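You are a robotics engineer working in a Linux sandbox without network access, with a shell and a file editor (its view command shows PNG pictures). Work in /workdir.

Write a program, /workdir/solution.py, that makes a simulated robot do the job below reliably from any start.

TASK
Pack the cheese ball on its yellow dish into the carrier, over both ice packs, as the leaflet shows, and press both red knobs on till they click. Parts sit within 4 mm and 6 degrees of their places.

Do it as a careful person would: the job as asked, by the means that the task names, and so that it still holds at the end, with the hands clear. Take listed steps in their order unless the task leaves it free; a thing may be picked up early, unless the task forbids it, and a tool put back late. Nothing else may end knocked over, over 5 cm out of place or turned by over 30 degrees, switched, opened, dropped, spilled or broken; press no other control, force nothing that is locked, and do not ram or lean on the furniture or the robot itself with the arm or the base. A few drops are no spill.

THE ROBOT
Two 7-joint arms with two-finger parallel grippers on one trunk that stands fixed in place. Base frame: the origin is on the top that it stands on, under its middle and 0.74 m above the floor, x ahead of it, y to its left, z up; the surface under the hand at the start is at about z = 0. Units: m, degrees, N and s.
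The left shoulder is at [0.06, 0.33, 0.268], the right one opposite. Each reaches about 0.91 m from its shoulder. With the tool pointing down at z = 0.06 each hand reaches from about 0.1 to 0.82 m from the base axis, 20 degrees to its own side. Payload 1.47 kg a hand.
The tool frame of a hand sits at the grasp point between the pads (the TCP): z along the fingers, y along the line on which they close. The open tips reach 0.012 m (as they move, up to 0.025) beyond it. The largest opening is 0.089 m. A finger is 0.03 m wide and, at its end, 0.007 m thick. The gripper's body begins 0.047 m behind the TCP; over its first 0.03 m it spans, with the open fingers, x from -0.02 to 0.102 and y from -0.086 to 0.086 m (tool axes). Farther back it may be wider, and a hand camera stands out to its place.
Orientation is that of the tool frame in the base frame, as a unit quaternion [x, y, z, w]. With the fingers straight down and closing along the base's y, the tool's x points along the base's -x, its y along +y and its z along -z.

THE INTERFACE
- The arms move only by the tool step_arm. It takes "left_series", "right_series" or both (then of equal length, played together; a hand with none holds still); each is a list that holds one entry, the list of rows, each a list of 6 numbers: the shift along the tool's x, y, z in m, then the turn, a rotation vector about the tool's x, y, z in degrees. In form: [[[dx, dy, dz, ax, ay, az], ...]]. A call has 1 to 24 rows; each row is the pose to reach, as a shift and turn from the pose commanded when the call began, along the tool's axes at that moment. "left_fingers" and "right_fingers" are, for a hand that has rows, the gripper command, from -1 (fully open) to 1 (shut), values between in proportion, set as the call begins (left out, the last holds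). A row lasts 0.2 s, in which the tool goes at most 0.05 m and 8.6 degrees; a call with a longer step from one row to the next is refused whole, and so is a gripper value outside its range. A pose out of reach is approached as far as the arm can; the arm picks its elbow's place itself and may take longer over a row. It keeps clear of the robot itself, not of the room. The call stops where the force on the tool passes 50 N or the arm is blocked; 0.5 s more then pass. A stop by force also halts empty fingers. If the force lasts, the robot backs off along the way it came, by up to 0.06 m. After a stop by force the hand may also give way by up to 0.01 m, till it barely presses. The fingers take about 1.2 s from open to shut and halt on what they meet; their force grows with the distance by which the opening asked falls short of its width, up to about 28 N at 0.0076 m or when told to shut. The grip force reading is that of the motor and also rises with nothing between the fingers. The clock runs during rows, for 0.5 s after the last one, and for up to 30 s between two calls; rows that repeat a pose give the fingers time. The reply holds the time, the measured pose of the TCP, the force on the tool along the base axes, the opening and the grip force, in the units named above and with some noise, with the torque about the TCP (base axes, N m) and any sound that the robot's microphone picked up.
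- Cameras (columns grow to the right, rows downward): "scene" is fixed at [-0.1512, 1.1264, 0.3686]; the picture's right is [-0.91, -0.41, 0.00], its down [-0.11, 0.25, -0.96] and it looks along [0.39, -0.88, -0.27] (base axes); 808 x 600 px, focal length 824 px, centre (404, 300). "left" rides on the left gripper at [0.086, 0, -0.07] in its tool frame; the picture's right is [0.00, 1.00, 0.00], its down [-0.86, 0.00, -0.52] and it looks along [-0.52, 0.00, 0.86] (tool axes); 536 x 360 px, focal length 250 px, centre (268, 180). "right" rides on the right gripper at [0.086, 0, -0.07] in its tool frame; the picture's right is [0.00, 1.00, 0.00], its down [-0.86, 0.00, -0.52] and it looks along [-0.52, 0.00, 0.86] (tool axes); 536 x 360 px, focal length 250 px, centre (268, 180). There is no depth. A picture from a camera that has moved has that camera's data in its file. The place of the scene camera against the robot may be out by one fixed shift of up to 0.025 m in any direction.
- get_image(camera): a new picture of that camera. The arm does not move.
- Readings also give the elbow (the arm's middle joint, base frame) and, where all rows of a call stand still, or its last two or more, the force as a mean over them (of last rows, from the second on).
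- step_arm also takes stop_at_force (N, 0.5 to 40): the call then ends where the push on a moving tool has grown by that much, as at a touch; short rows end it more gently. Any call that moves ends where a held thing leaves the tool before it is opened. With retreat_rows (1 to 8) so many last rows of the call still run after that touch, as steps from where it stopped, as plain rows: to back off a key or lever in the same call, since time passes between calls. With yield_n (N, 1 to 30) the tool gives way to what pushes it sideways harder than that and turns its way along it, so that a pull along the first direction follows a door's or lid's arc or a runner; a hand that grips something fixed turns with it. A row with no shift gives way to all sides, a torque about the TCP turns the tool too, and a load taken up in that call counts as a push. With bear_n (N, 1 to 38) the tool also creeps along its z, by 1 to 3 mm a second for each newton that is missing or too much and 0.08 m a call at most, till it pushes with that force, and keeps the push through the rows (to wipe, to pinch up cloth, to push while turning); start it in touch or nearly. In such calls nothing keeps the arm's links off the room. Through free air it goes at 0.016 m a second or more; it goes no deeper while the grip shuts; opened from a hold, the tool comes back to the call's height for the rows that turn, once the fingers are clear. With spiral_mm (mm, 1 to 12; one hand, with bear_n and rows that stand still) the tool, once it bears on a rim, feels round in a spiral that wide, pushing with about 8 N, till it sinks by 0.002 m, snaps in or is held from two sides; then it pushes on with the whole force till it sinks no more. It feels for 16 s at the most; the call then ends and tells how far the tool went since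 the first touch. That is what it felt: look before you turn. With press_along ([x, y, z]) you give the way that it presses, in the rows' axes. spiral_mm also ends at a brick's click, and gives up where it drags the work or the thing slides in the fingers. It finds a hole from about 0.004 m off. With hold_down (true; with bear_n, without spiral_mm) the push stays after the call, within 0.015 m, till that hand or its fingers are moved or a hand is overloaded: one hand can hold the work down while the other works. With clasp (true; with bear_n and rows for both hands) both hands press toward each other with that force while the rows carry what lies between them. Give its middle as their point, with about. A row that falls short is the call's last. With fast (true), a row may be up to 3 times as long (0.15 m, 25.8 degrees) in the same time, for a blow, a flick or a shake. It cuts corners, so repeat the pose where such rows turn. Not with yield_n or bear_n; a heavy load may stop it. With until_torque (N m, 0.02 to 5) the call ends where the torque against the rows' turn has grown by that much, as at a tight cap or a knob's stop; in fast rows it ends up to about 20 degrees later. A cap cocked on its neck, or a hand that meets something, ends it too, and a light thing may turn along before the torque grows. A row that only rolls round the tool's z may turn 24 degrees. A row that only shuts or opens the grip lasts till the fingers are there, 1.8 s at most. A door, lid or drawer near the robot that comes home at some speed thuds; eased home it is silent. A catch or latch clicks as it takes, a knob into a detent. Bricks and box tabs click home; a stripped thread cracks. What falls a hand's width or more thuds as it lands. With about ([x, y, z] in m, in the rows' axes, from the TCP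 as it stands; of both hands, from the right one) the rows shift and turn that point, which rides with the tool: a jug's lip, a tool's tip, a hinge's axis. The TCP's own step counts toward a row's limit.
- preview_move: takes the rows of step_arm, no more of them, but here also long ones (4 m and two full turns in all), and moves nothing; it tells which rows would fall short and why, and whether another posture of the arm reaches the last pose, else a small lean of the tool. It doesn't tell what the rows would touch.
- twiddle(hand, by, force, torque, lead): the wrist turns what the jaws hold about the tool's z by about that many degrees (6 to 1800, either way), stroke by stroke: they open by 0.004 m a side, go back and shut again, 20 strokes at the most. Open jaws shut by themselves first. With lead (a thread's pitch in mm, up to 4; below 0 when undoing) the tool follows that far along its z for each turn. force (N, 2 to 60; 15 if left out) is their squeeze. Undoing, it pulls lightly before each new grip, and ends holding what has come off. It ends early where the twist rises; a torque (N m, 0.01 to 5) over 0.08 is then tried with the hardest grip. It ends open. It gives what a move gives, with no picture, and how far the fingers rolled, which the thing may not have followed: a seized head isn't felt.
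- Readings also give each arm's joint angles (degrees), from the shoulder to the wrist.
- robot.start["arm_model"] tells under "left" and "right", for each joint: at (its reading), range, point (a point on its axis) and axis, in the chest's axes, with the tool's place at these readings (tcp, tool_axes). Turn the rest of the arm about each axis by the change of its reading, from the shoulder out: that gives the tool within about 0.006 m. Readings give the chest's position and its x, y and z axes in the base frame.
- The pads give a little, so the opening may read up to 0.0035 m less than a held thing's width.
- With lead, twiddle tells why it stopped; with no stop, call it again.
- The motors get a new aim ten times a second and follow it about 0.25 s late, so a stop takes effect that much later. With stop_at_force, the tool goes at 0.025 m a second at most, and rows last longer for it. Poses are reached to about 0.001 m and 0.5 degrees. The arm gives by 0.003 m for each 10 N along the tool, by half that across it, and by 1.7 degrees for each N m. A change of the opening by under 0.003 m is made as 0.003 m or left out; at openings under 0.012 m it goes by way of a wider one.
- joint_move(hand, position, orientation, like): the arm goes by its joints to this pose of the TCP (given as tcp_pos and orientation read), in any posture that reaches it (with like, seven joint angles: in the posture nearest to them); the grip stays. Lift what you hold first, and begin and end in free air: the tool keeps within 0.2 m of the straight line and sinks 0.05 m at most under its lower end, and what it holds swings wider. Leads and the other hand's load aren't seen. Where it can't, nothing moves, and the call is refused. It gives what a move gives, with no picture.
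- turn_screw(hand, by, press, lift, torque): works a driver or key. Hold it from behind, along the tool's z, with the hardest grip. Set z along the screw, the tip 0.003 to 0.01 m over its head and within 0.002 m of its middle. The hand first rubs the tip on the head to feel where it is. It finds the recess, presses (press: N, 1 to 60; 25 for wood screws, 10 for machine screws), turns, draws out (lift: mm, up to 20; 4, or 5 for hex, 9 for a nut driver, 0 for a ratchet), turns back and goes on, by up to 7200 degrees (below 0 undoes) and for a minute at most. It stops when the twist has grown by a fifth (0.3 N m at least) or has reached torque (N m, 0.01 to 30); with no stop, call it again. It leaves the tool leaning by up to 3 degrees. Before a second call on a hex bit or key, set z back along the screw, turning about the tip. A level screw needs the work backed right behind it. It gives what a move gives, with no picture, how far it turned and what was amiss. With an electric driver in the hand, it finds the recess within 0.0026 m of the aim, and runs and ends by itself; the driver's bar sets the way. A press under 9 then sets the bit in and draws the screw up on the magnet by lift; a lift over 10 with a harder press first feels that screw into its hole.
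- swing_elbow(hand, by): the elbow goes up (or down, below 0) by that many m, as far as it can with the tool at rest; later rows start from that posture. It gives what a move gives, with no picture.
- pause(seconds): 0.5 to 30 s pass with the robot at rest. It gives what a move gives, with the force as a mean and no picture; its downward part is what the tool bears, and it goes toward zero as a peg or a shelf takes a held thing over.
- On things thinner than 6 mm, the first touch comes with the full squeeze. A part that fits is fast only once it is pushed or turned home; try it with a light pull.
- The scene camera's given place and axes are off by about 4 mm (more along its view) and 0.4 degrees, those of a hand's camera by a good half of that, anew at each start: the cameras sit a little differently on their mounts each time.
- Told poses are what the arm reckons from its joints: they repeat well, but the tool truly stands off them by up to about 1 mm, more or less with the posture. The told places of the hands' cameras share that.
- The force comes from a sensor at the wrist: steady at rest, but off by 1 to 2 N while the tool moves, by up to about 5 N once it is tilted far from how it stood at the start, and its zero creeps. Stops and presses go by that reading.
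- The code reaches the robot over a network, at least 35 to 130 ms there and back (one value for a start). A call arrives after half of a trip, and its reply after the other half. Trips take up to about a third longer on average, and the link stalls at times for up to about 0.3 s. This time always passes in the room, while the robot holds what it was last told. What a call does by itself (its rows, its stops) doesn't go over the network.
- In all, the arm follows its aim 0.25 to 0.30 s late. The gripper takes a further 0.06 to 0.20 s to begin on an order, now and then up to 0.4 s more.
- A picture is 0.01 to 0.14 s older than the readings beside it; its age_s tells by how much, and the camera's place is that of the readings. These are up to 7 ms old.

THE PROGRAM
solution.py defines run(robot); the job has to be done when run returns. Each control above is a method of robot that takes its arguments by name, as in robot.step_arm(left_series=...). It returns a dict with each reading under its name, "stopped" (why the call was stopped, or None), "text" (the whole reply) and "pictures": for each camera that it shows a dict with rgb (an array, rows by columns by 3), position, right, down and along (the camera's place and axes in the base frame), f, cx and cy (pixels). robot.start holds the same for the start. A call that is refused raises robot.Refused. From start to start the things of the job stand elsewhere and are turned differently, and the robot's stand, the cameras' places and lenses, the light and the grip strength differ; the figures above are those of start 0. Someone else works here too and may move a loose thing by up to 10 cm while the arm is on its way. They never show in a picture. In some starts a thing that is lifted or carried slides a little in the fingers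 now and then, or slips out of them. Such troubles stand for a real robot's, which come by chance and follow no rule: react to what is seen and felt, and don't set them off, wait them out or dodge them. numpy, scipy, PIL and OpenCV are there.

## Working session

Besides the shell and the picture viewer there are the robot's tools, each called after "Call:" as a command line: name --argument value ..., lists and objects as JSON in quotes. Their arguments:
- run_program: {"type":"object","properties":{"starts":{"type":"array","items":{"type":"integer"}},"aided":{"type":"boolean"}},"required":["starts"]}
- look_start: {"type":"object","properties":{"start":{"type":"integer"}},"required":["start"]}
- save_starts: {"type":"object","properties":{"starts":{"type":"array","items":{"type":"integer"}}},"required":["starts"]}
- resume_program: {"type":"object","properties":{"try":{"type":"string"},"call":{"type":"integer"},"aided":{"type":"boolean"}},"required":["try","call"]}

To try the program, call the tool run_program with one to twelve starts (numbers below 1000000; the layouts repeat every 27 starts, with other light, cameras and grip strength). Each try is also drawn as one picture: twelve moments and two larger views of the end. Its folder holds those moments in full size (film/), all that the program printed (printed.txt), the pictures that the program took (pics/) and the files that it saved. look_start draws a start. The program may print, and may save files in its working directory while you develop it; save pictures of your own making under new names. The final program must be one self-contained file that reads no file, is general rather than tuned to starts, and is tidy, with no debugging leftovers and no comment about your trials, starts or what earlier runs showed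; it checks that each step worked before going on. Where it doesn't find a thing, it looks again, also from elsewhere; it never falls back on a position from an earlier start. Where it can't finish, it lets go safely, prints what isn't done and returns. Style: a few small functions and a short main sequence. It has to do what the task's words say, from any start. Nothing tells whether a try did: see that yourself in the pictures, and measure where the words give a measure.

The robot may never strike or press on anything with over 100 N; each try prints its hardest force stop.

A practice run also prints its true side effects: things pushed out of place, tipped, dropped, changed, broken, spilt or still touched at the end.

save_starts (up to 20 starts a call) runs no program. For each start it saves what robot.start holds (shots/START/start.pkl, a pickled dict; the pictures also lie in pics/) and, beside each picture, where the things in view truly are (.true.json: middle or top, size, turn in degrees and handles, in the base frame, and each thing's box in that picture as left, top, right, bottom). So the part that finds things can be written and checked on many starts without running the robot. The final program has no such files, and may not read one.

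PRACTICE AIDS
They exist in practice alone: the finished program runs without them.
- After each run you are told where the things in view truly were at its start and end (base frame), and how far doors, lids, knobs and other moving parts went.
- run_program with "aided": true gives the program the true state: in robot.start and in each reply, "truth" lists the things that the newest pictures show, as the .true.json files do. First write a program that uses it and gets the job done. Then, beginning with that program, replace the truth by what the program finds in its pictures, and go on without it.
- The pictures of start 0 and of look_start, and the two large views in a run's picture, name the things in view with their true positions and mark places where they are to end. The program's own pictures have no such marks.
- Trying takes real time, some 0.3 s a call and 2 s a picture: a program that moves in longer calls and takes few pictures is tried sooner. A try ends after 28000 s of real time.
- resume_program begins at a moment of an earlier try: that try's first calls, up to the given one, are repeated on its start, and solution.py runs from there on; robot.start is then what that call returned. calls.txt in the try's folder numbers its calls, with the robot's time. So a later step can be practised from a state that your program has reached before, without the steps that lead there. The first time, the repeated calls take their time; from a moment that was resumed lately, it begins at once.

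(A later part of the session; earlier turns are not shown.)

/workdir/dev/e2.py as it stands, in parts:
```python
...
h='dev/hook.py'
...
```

View /workdir/dev/m.png

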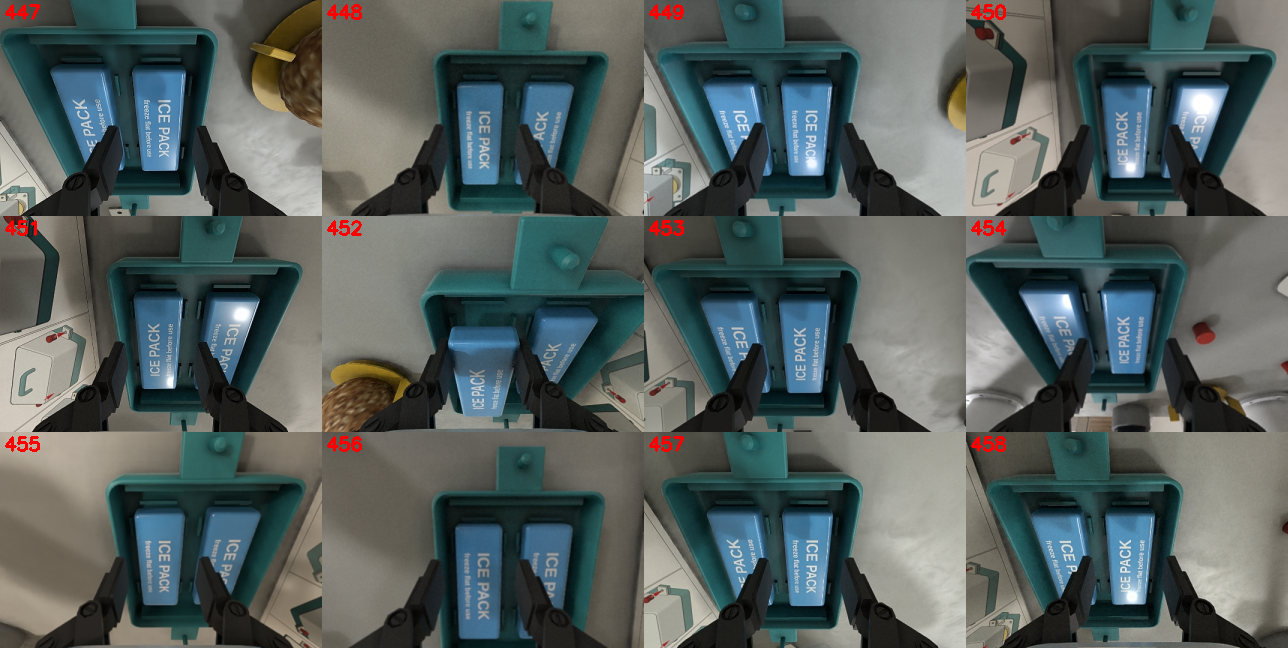

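Call:
run_program --starts '[459,460,461,462,463,464,465,466,467,468,469,470]'

```text
start 459: the program ran to its end; ended at 584 s after 363 calls; force stops 0; side effects: none; picture: runs/045_start459/film.png
truly, at the start (base frame, m): carrier base middle [0.339, 0.118, 0.031], turned 162.0 degrees; ice pack middle [0.206, 0.345, 0.011], turned -179.0 degrees; ice pack middle [0.132, 0.533, 0.011], turned 29.0 degrees; carrier shelf middle [0.495, -0.294, 0.018], turned 129.0 degrees; cheese ball dish middle [0.263, -0.138, 0.047], turned -107.0 degrees; carrier dome middle [0.48, 0.496, 0.068], turned -70.0 degrees; locking knob middle [0.43, -0.063, 0.011], turned -111.0 degrees; locking knob middle [0.19, -0.357, 0.011], turned 46.0 degrees; leaflet middle [0.646, 0.099, 0.133], turned -90.0 degrees
truly, at the end (base frame, m): carrier base middle [0.34, 0.117, 0.031], turned 163.0 degrees; ice pack middle [0.352, 0.155, 0.016], turned 163.0 degrees; ice pack middle [0.328, 0.079, 0.016], turned -18.0 degrees; carrier shelf middle [0.341, 0.116, 0.048], turned -17.0 degrees; cheese ball dish middle [0.34, 0.117, 0.081], turned 163.0 degrees; carrier dome middle [0.341, 0.117, 0.11], turned -18.0 degrees; locking knob middle [0.467, 0.077, 0.058], turned -89.0 degrees; locking knob middle [0.213, 0.157, 0.058], turned -135.0 degrees
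truly, parts that move: microwave time dial turns from 0 (shut) to 330 (open) degrees: 0 at the start, 0 to 0 on the way, 0 at the end
Trying again: there is no free way for the right arm.
The carrier is packed.

start 460: the program ran to its end; ended at 655 s after 403 calls; force stops 0; side effects: none; picture: runs/045_start460/film.png
truly, at the start (base frame, m): carrier base middle [0.402, 0.068, 0.031], turned -98.0 degrees; ice pack middle [0.204, 0.16, 0.011], turned -36.0 degrees; ice pack middle [0.203, 0.453, 0.011], turned 155.0 degrees; carrier shelf middle [0.502, -0.279, 0.018], turned -33.0 degrees; cheese ball dish middle [0.127, -0.176, 0.047], turned -175.0 degrees; carrier dome middle [0.391, 0.472, 0.068], turned -93.0 degrees; locking knob middle [0.251, -0.044, 0.011], turned 121.0 degrees; locking knob middle [0.325, -0.173, 0.011], turned -174.0 degrees; leaflet middle [0.63, 0.126, 0.133], turned -87.0 degrees
truly, at the end (base frame, m): carrier base middle [0.403, 0.069, 0.031], turned -98.0 degrees; ice pack middle [0.443, 0.063, 0.016], turned -98.0 degrees; ice pack middle [0.365, 0.074, 0.016], turned 82.0 degrees; carrier shelf middle [0.403, 0.071, 0.048], turned -98.0 degrees; cheese ball dish middle [0.404, 0.069, 0.081], turned -98.0 degrees; carrier dome middle [0.403, 0.069, 0.11], turned 82.0 degrees; locking knob middle [0.384, -0.063, 0.058], turned -178.0 degrees; locking knob middle [0.422, 0.201, 0.058], turned -72.0 degrees
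Trying again: the ice pack is not where it was.
The carrier is packed.

start 461: the program ran to its end; ended at 611 s after 383 calls; force stops 0; side effects: none; picture: runs/045_start461/film.png
truly, at the start (base frame, m): carrier base middle [0.287, -0.138, 0.031], turned -171.0 degrees; ice pack middle [0.2, 0.087, 0.011], turned -97.0 degrees; ice pack middle [0.057, 0.151, 0.011], turned 124.0 degrees; carrier shelf middle [0.397, -0.437, 0.018], turned -86.0 degrees; cheese ball dish middle [0.237, -0.444, 0.047], turned -90.0 degrees; carrier dome middle [0.357, 0.14, 0.068], turned 87.0 degrees; locking knob middle [0.191, -0.584, 0.011], turned 14.0 degrees; locking knob middle [0.118, -0.425, 0.011], turned -20.0 degrees; leaflet middle [0.586, -0.154, 0.133], turned -90.0 degrees
truly, at the end (base frame, m): carrier base middle [0.288, -0.138, 0.031], turned -171.0 degrees; ice pack middle [0.296, -0.177, 0.016], turned 9.0 degrees; ice pack middle [0.282, -0.099, 0.016], turned -170.0 degrees; carrier shelf middle [0.29, -0.138, 0.048], turned -171.0 degrees; cheese ball dish middle [0.289, -0.137, 0.081], turned 9.0 degrees; carrier dome middle [0.288, -0.137, 0.11], turned 9.0 degrees; locking knob middle [0.42, -0.116, 0.058], turned 59.0 degrees; locking knob middle [0.157, -0.16, 0.058], turned -109.0 degrees
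The carrier is packed.

start 462: the program ran to its end; ended at 538 s after 329 calls; force stops 0; side effects: none; picture: runs/045_start462/film.png
truly, at the start (base frame, m): carrier base middle [0.404, -0.198, 0.031], turned -99.0 degrees; ice pack middle [0.222, -0.284, 0.011], turned -64.0 degrees; ice pack middle [0.101, 0.141, 0.011], turned 124.0 degrees; carrier shelf middle [0.529, -0.617, 0.018], turned 64.0 degrees; cheese ball dish middle [0.282, -0.46, 0.047], turned -93.0 degrees; carrier dome middle [0.408, 0.193, 0.068], turned -69.0 degrees; locking knob middle [0.118, -0.515, 0.011], turned -171.0 degrees; locking knob middle [0.233, -0.667, 0.011], turned -90.0 degrees; leaflet middle [0.638, -0.212, 0.133], turned -91.0 degrees
truly, at the end (base frame, m): carrier base middle [0.403, -0.198, 0.031], turned -99.0 degrees; ice pack middle [0.364, -0.192, 0.016], turned 81.0 degrees; ice pack middle [0.442, -0.205, 0.016], turned 81.0 degrees; carrier shelf middle [0.403, -0.2, 0.048], turned -99.0 degrees; cheese ball dish middle [0.404, -0.199, 0.081], turned -99.0 degrees; carrier dome middle [0.402, -0.198, 0.11], turned -99.0 degrees; locking knob middle [0.423, -0.067, 0.058], turned -10.0 degrees; locking knob middle [0.383, -0.33, 0.058], turned 152.0 degrees
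The carrier is packed.

start 463: the program ran to its end; ended at 718 s after 436 calls; force stops 0; side effects: none; picture: runs/045_start463/film.png
truly, at the start (base frame, m): carrier base middle [0.255, 0.059, 0.031], turned 32.0 degrees; ice pack middle [0.231, 0.302, 0.011], turned 137.0 degrees; ice pack middle [0.223, 0.482, 0.011], turned -7.0 degrees; carrier shelf middle [0.407, -0.233, 0.018], turned 94.0 degrees; cheese ball dish middle [0.184, -0.178, 0.047], turned -11.0 degrees; carrier dome middle [0.489, 0.48, 0.068], turned 84.0 degrees; locking knob middle [0.212, -0.339, 0.011], turned -138.0 degrees; locking knob middle [0.396, -0.446, 0.011], turned -117.0 degrees; leaflet middle [0.636, 0.096, 0.133], turned -90.0 degrees
truly, at the end (base frame, m): carrier base middle [0.255, 0.059, 0.031], turned 32.0 degrees; ice pack middle [0.235, 0.094, 0.016], turned -148.0 degrees; ice pack middle [0.275, 0.025, 0.016], turned 31.0 degrees; carrier shelf middle [0.257, 0.06, 0.048], turned 32.0 degrees; cheese ball dish middle [0.256, 0.059, 0.081], turned 32.0 degrees; carrier dome middle [0.255, 0.058, 0.11], turned -148.0 degrees; locking knob middle [0.368, 0.129, 0.058], turned -143.0 degrees; locking knob middle [0.142, -0.01, 0.058], turned -12.0 degrees
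truly, parts that move: microwave time dial turns from 0 (shut) to 330 (open) degrees: 0 at the start, 0 to 0 on the way, 0 at the end
Trying again: the knob slipped out of the fingers.
The carrier is packed.

start 464: the program ran to its end; ended at 516 s after 326 calls; force stops 0; side effects: none; picture: runs/045_start464/film.png
truly, at the start (base frame, m): carrier base middle [0.401, 0.009, 0.031], turned -87.0 degrees; ice pack middle [0.23, -0.077, 0.011], turned -86.0 degrees; ice pack middle [0.106, 0.191, 0.011], turned -129.0 degrees; carrier shelf middle [0.414, -0.275, 0.018], turned -84.0 degrees; cheese ball dish middle [0.213, -0.269, 0.047], turned 160.0 degrees; carrier dome middle [0.341, 0.351, 0.068], turned -89.0 degrees; locking knob middle [0.407, -0.494, 0.011], turned 118.0 degrees; leaflet middle [0.636, -0.004, 0.133], turned -90.0 degrees
truly, at the end (base frame, m): carrier base middle [0.401, 0.009, 0.031], turned -87.0 degrees; ice pack middle [0.362, 0.006, 0.016], turned 93.0 degrees; ice pack middle [0.44, 0.012, 0.016], turned -87.0 degrees; carrier shelf middle [0.4, 0.008, 0.048], turned -87.0 degrees; cheese ball dish middle [0.402, 0.008, 0.081], turned -87.0 degrees; carrier dome middle [0.4, 0.01, 0.11], turned -86.0 degrees; locking knob middle [0.408, -0.124, 0.058], turned -28.0 degrees; locking knob middle [0.393, 0.141, 0.058], turned 76.0 degrees
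truly, parts that move: microwave time dial turns from 0 (shut) to 330 (open) degrees: 0 at the start, 0 to 0 on the way, 0 at the end
The carrier is packed.

start 465: the program ran to its end; ended at 1260 s after 729 calls; force stops 0; side effects: none; picture: runs/045_start465/film.png
truly, at the start (base frame, m): carrier base middle [0.304, -0.224, 0.031], turned 5.0 degrees; ice pack middle [0.203, 0.034, 0.011], turned 16.0 degrees; ice pack middle [0.166, 0.2, 0.011], turned 27.0 degrees; carrier shelf middle [0.56, -0.573, 0.018], turned 134.0 degrees; cheese ball dish middle [0.189, -0.583, 0.047], turned -87.0 degrees; carrier dome middle [0.491, 0.195, 0.068], turned 137.0 degrees; locking knob middle [0.31, -0.729, 0.011], turned 37.0 degrees; locking knob middle [0.222, -0.367, 0.011], turned -11.0 degrees; leaflet middle [0.636, -0.204, 0.133], turned -90.0 degrees
truly, at the end (base frame, m): carrier base middle [0.304, -0.223, 0.031], turned 6.0 degrees; ice pack middle [0.3, -0.184, 0.016], turned 5.0 degrees; ice pack middle [0.308, -0.264, 0.016], turned 6.0 degrees; carrier shelf middle [0.305, -0.223, 0.048], turned 6.0 degrees; cheese ball dish middle [0.304, -0.223, 0.081], turned 6.0 degrees; carrier dome middle [0.303, -0.221, 0.11], turned 6.0 degrees; locking knob middle [0.171, -0.236, 0.058], turned -109.0 degrees; locking knob middle [0.436, -0.21, 0.058], turned 18.0 degrees
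Trying again: the ice pack slipped out of the fingers.
Trying again: the shelf slipped out of the fingers.
Trying again: the dome is not where it was.
Trying again: the knob slipped out of the fingers.
Trying again: the knob slipped out of the fingers.
Trying again: the knob slipped out of the fingers.
The carrier is packed.

start 466: the program ran to its end; ended at 566 s after 372 calls; force stops 0; side effects: none; picture: runs/045_start466/film.png
truly, at the start (base frame, m): carrier base middle [0.369, -0.11, 0.031], turned -88.0 degrees; ice pack middle [0.11, -0.027, 0.011], turned -95.0 degrees; ice pack middle [0.146, 0.174, 0.011], turned 104.0 degrees; carrier shelf middle [0.512, -0.489, 0.018], turned -12.0 degrees; cheese ball dish middle [0.201, -0.22, 0.047], turned 93.0 degrees; carrier dome middle [0.428, 0.283, 0.068], turned -6.0 degrees; locking knob middle [0.314, -0.464, 0.011], turned -21.0 degrees; locking knob middle [0.265, -0.607, 0.011], turned 13.0 degrees; leaflet middle [0.636, -0.104, 0.133], turned -90.0 degrees
truly, at the end (base frame, m): carrier base middle [0.371, -0.109, 0.031], turned -88.0 degrees; ice pack middle [0.41, -0.108, 0.016], turned 92.0 degrees; carrier shelf middle [0.371, -0.11, 0.048], turned -88.0 degrees; cheese ball dish middle [0.37, -0.109, 0.081], turned -88.0 degrees; carrier dome middle [0.37, -0.109, 0.11], turned -88.0 degrees; locking knob middle [0.375, -0.242, 0.058], turned -89.0 degrees; locking knob middle [0.366, 0.024, 0.058], turned 65.0 degrees
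truly, parts that move: microwave start button slides from 0 (shut) to 2 (open) mm: -0 at the start, -0 to -0 on the way, -0 at the end; microwave stop button slides from 0 (shut) to 2 (open) mm: -0 at the start, -0 to -0 on the way, -0 at the end
Trying again: the dome is not where it was.
The carrier is packed.

start 467: the program ran to its end; ended at 530 s after 332 calls; force stops 0; side effects: none; picture: runs/045_start467/film.png
truly, at the start (base frame, m): carrier base middle [0.409, -0.052, 0.031], turned -87.0 degrees; ice pack middle [0.159, 0.028, 0.011], turned 163.0 degrees; ice pack middle [0.189, 0.176, 0.011], turned -96.0 degrees; carrier shelf middle [0.419, -0.396, 0.018], turned -91.0 degrees; cheese ball dish middle [0.151, -0.545, 0.047], turned 9.0 degrees; carrier dome middle [0.471, 0.309, 0.068], turned -177.0 degrees; locking knob middle [0.442, -0.567, 0.011], turned 120.0 degrees; locking knob middle [0.256, -0.241, 0.011], turned -53.0 degrees; leaflet middle [0.643, -0.094, 0.133], turned -90.0 degrees
truly, at the end (base frame, m): carrier base middle [0.407, -0.053, 0.031], turned -87.0 degrees; ice pack middle [0.447, -0.051, 0.016], turned -87.0 degrees; ice pack middle [0.368, -0.054, 0.016], turned 93.0 degrees; carrier shelf middle [0.408, -0.054, 0.048], turned 93.0 degrees; cheese ball dish middle [0.407, -0.053, 0.081], turned -87.0 degrees; carrier dome middle [0.408, -0.052, 0.11], turned -87.0 degrees; locking knob middle [0.414, -0.186, 0.058], turned 13.0 degrees; locking knob middle [0.401, 0.08, 0.058], turned 40.0 degrees
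The carrier is packed.

start 468: the program ran to its end; ended at 926 s after 549 calls; force stops 0; side effects: none; picture: runs/045_start468/film.png
truly, at the start (base frame, m): carrier base middle [0.4, 0.181, 0.031], turned -87.0 degrees; ice pack middle [0.16, 0.153, 0.011], turned 46.0 degrees; ice pack middle [0.213, 0.379, 0.011], turned -104.0 degrees; carrier shelf middle [0.519, -0.244, 0.018], turned -158.0 degrees; cheese ball dish middle [0.219, -0.086, 0.047], turned -142.0 degrees; carrier dome middle [0.368, 0.513, 0.068], turned 86.0 degrees; locking knob middle [0.298, -0.37, 0.011], turned 163.0 degrees; locking knob middle [0.253, -0.297, 0.011], turned 13.0 degrees; leaflet middle [0.632, 0.111, 0.133], turned -95.0 degrees
truly, at the end (base frame, m): carrier base middle [0.396, 0.182, 0.031], turned -87.0 degrees; ice pack middle [0.436, 0.186, 0.016], turned -86.0 degrees; ice pack middle [0.356, 0.18, 0.016], turned 94.0 degrees; carrier shelf middle [0.396, 0.182, 0.048], turned 93.0 degrees; cheese ball dish middle [0.394, 0.18, 0.081], turned -83.0 degrees; carrier dome middle [0.397, 0.181, 0.11], turned -87.0 degrees; locking knob middle [0.388, 0.315, 0.058], turned 176.0 degrees; locking knob middle [0.404, 0.05, 0.058], turned -94.0 degrees
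truly, parts that move: microwave time dial turns from 0 (shut) to 330 (open) degrees: 0 at the start, 0 to 0 on the way, 0 at the end
Trying again: the right arm refused a move: it found no way there; nothing moved.
Trying again: the ice pack is not where it was.
Trying again: the fingers missed the ice pack.
Trying again: the fingers missed the ice pack.
The carrier is packed.

start 469: the program ran to its end; ended at 738 s after 458 calls; force stops 0; side effects: none; picture: runs/045_start469/film.png
truly, at the start (base frame, m): carrier base middle [0.418, -0.185, 0.031], turned -86.0 degrees; ice pack middle [0.17, -0.022, 0.011], turned -3.0 degrees; ice pack middle [0.239, 0.114, 0.011], turned -92.0 degrees; carrier shelf middle [0.505, -0.542, 0.018], turned -76.0 degrees; cheese ball dish middle [0.263, -0.453, 0.047], turned -16.0 degrees; carrier dome middle [0.529, 0.207, 0.068], turned -15.0 degrees; locking knob middle [0.13, -0.573, 0.011], turned 87.0 degrees; locking knob middle [0.403, -0.724, 0.011], turned -160.0 degrees; leaflet middle [0.641, -0.175, 0.133], turned -89.0 degrees
truly, at the end (base frame, m): carrier base middle [0.418, -0.185, 0.031], turned -85.0 degrees; ice pack middle [0.456, -0.182, 0.016], turned -85.0 degrees; ice pack middle [0.378, -0.188, 0.016], turned 95.0 degrees; carrier shelf middle [0.418, -0.186, 0.048], turned 95.0 degrees; cheese ball dish middle [0.418, -0.186, 0.081], turned -85.0 degrees; carrier dome middle [0.417, -0.186, 0.11], turned -86.0 degrees; locking knob middle [0.428, -0.317, 0.058], turned 42.0 degrees; locking knob middle [0.407, -0.052, 0.058], turned -148.0 degrees; microwave start button middle [0.299, 0.51, 0.219], slid to -0.0 (shut 0.0, open 0.002)
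truly, parts that move: microwave start button slides from 0 (shut) to 2 (open) mm: -0 at the start, -0 to -0 on the way, -0 at the end
Trying again: the ice pack is not where it was.
Trying again: the dish slipped out of the fingers.
The carrier is packed.

start 470: the program ran to its end; ended at 568 s after 375 calls; force stops 0; side effects: none; picture: runs/045_start470/film.png
truly, at the start (base frame, m): carrier base middle [0.355, -0.19, 0.031], turned -171.0 degrees; ice pack middle [0.19, -0.006, 0.011], turned 21.0 degrees; ice pack middle [0.155, 0.181, 0.011], turned 163.0 degrees; carrier shelf middle [0.527, -0.636, 0.018], turned 8.0 degrees; cheese ball dish middle [0.293, -0.425, 0.047], turned 36.0 degrees; carrier dome middle [0.471, 0.199, 0.068], turned 136.0 degrees; locking knob middle [0.356, -0.56, 0.011], turned -154.0 degrees; locking knob middle [0.165, -0.548, 0.011], turned 79.0 degrees; leaflet middle [0.636, -0.204, 0.133], turned -90.0 degrees
truly, at the end (base frame, m): carrier base middle [0.354, -0.191, 0.031], turned -171.0 degrees; carrier shelf middle [0.355, -0.191, 0.048], turned -171.0 degrees; cheese ball dish middle [0.354, -0.191, 0.081], turned 9.0 degrees; carrier dome middle [0.355, -0.19, 0.11], turned -171.0 degrees; locking knob middle [0.485, -0.17, 0.058], turned 155.0 degrees; locking knob middle [0.223, -0.212, 0.058], turned -72.0 degrees; microwave start button middle [0.299, 0.51, 0.219], slid to -0.0 (shut 0.0, open 0.002)
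truly, parts that move: microwave start button slides from 0 (shut) to 2 (open) mm: -0 at the start, -0 to -0 on the way, -0 at the end
Trying again: the dome is not where it was.
The carrier is packed.
```

```bash
cd /workdir && md5sum solution.py sol_v11.txt && python - <<'E'
import cv2,glob,numpy as np
ims=[]
for s in (466,470,468,465):
    best=None
    for f in sorted(glob.glob(f'runs/045_start{s}/pics/*.png')):
        if 'scene' in f: continue
        im=cv2.imread(f); h=cv2.cvtColor(im,cv2.COLOR_BGR2HSV)
        m=((abs(h[...,0].astype(int)-104)<7)&(h[...,1]>90)&(h[...,2]>70)).astype(np.uint8)
        n,_,st,_=cv2.connectedComponentsWithStats(cv2.morphologyEx(m,cv2.MORPH_OPEN,np.ones((3,3))))
        a=sorted(st[1:,4],reverse=True)
        if len(a)>1 and a[1]>1500: best=im
    im=cv2.resize(best,None,fx=.6,fy=.6,interpolation=cv2.INTER_AREA); cv2.putText(im,str(s),(4,18),0,.6,(0,0,255),2); ims.append(im)
top=np.hstack(ims); f=cv2.imread('runs/045_start468/film.png'); f=cv2.resize(f,(top.shape[1],f.shape[0]))
cv2.imwrite('dev/m.png',np.vstack([top,f]))
E
```

```text
164dfc000faca819ef7c940919e35bc8  solution.py
164dfc000faca819ef7c940919e35bc8  sol_v11.txt
```

View /workdir/dev/m.png

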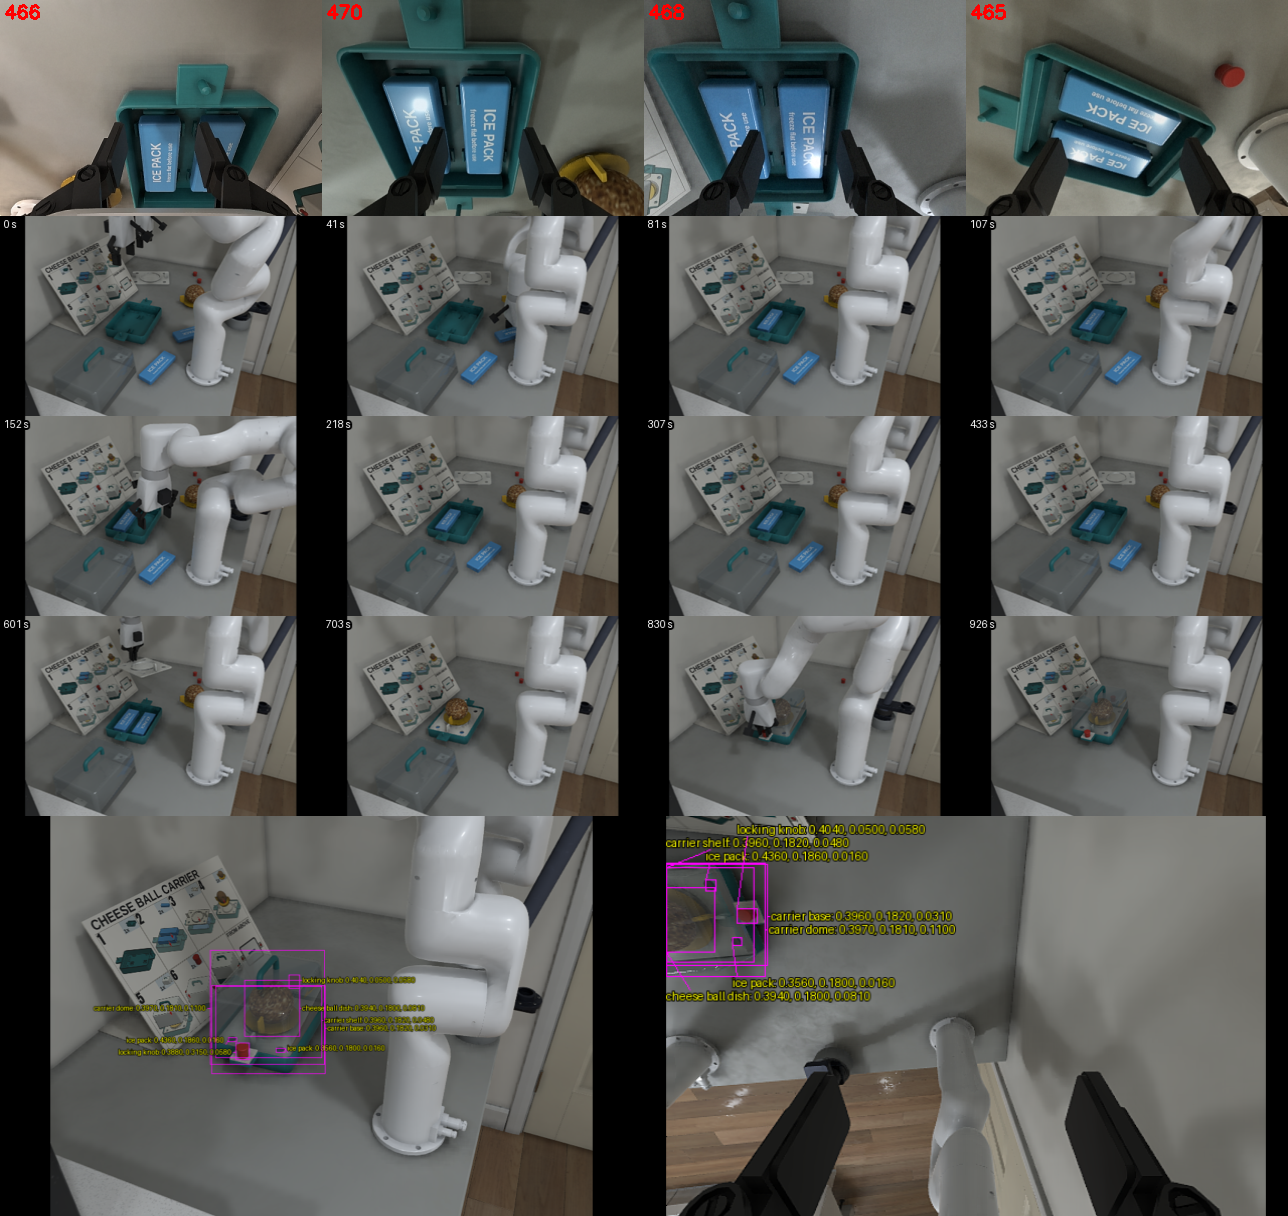

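Call:
run_program --starts '[471,472,473]'

```text
start 471: the program ran to its end; ended at 670 s after 427 calls; force stops 0; side effects: none; picture: runs/046_start471/film.png
truly, at the start (base frame, m): carrier base middle [0.382, 0.049, 0.031], turned -90.0 degrees; ice pack middle [0.193, 0.326, 0.011], turned -138.0 degrees; carrier shelf middle [0.388, -0.273, 0.018], turned -167.0 degrees; cheese ball dish middle [0.189, 0.079, 0.047], turned -165.0 degrees; carrier dome middle [0.526, 0.398, 0.068], turned 155.0 degrees; locking knob middle [0.259, -0.083, 0.011], turned 164.0 degrees; locking knob middle [0.236, -0.358, 0.011], turned 128.0 degrees; leaflet middle [0.628, 0.017, 0.133], turned -91.0 degrees; microwave time dial middle [0.29, 0.782, 0.327], turned to 0.0 degrees (shut 0.0, open 330.0)
truly, at the end (base frame, m): carrier base middle [0.383, 0.048, 0.031], turned -90.0 degrees; ice pack middle [0.423, 0.047, 0.016], turned 90.0 degrees; ice pack middle [0.344, 0.048, 0.016], turned 90.0 degrees; carrier shelf middle [0.384, 0.05, 0.048], turned 90.0 degrees; cheese ball dish middle [0.384, 0.049, 0.081], turned -91.0 degrees; carrier dome middle [0.383, 0.047, 0.11], turned -90.0 degrees; locking knob middle [0.383, -0.085, 0.058], turned -125.0 degrees; locking knob middle [0.384, 0.181, 0.058], turned 158.0 degrees
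truly, parts that move: microwave time dial turns from 0 (shut) to 330 (open) degrees: 0 at the start, 0 to 0 on the way, 0 at the end
Trying again: the shelf seems to sit off its place.
Trying again: the fingers missed the dish.
The carrier is packed.

start 472: the program ran to its end; ended at 527 s after 334 calls; force stops 0; side effects: none; picture: runs/046_start472/film.png
truly, at the start (base frame, m): carrier base middle [0.325, -0.144, 0.031], turned 1.0 degrees; ice pack middle [0.268, 0.117, 0.011], turned -93.0 degrees; ice pack middle [0.144, 0.158, 0.011], turned 47.0 degrees; carrier shelf middle [0.452, -0.513, 0.018], turned 102.0 degrees; cheese ball dish middle [0.205, -0.368, 0.047], turned 92.0 degrees; carrier dome middle [0.424, 0.273, 0.068], turned -80.0 degrees; locking knob middle [0.197, -0.533, 0.011], turned -90.0 degrees; locking knob middle [0.148, -0.485, 0.011], turned -57.0 degrees; leaflet middle [0.623, -0.12, 0.133], turned -92.0 degrees
truly, at the end (base frame, m): carrier base middle [0.325, -0.145, 0.031], turned 1.0 degrees; carrier shelf middle [0.327, -0.145, 0.048], turned 1.0 degrees; cheese ball dish middle [0.326, -0.145, 0.081], turned 1.0 degrees; carrier dome middle [0.326, -0.145, 0.11], turned 1.0 degrees; locking knob middle [0.458, -0.142, 0.058], turned -13.0 degrees; locking knob middle [0.192, -0.148, 0.058], turned 169.0 degrees
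The carrier is packed.

start 473: the program ran to its end; ended at 680 s after 425 calls; force stops 0; side effects: none; picture: runs/046_start473/film.png
truly, at the start (base frame, m): carrier base middle [0.396, -0.125, 0.031], turned -84.0 degrees; ice pack middle [0.122, -0.066, 0.011], turned -120.0 degrees; ice pack middle [0.252, 0.209, 0.011], turned -2.0 degrees; carrier shelf middle [0.59, -0.48, 0.018], turned -75.0 degrees; cheese ball dish middle [0.198, -0.308, 0.047], turned 72.0 degrees; carrier dome middle [0.436, 0.256, 0.068], turned -90.0 degrees; locking knob middle [0.403, -0.4, 0.011], turned 72.0 degrees; leaflet middle [0.65, -0.109, 0.133], turned -90.0 degrees
truly, at the end (base frame, m): carrier base middle [0.395, -0.125, 0.031], turned -84.0 degrees; ice pack middle [0.435, -0.121, 0.016], turned 95.0 degrees; carrier shelf middle [0.396, -0.126, 0.048], turned 96.0 degrees; cheese ball dish middle [0.397, -0.125, 0.081], turned 96.0 degrees; carrier dome middle [0.395, -0.126, 0.11], turned -85.0 degrees; locking knob middle [0.408, -0.257, 0.058], turned -33.0 degrees; locking knob middle [0.382, 0.008, 0.058], turned -151.0 degrees
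Trying again: the shelf slipped out of the fingers.
Trying again: the dome slipped out of the fingers.
The carrier is packed.
```

```bash
cd /workdir && md5sum solution.py sol_v11.txt runs/046_start473/solution.py runs/044_start447/solution.py | cut -c1-8,33- && grep -l "slipped" runs/04[456]_start*/printed.txt | wc -l && grep -l "missed" runs/04[456]_start*/printed.txt | wc -l && grep -l "The carrier is packed" runs/04[456]_start*/printed.txt | wc -l && python - <<'E'
import cv2,glob,numpy as np
ims=[]
for run in ('044_start452','046_start472','046_start473'):
    fs=[f for f in sorted(glob.glob(f'runs/{run}/pics/*.png')) if 'scene' not in f]; last=None
    for i,f in enumerate(fs):
        h=cv2.cvtColor(cv2.imread(f),cv2.COLOR_BGR2HSV)
        m=((abs(h[...,0].astype(int)-104)<7)&(h[...,1]>90)&(h[...,2]>60))
        if m.sum()>5000: last=i
    im=cv2.resize(cv2.imread(fs[last]),None,fx=.75,fy=.75,interpolation=cv2.INTER_AREA); cv2.putText(im,run[-3:],(4,18),0,.6,(0,0,255),2); ims.append(im)
cv2.imwrite('dev/m.png',np.hstack(ims))
E
```

```text
164dfc00  solution.py
164dfc00  sol_v11.txt
164dfc00  runs/046_start473/solution.py
164dfc00  runs/044_start447/solution.py
7
2
27
```

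View /workdir/dev/m.png

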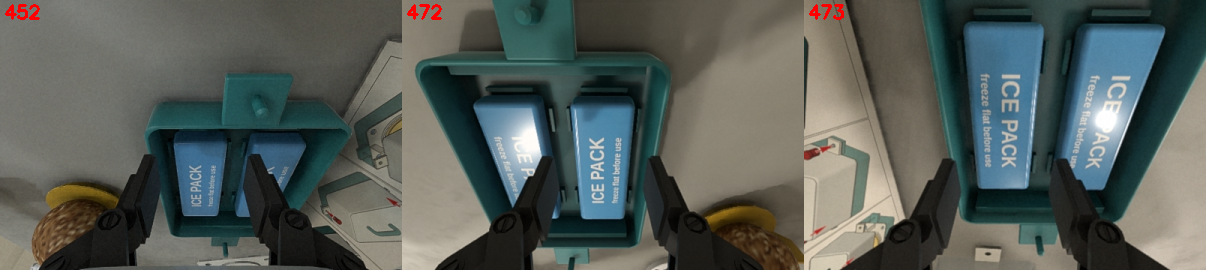

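```bash
cd /workdir && md5sum solution.py sol_v11.txt && python3 -m py_compile solution.py && echo compiles && wc -l solution.py && grep -nE "open\(|pickle|truth|\.save\(|imwrite|np\.load" solution.py; echo "grep done"
```

```text
164dfc000faca819ef7c940919e35bc8  solution.py
164dfc000faca819ef7c940919e35bc8  sol_v11.txt
compiles
1613 solution.py
grep done
```

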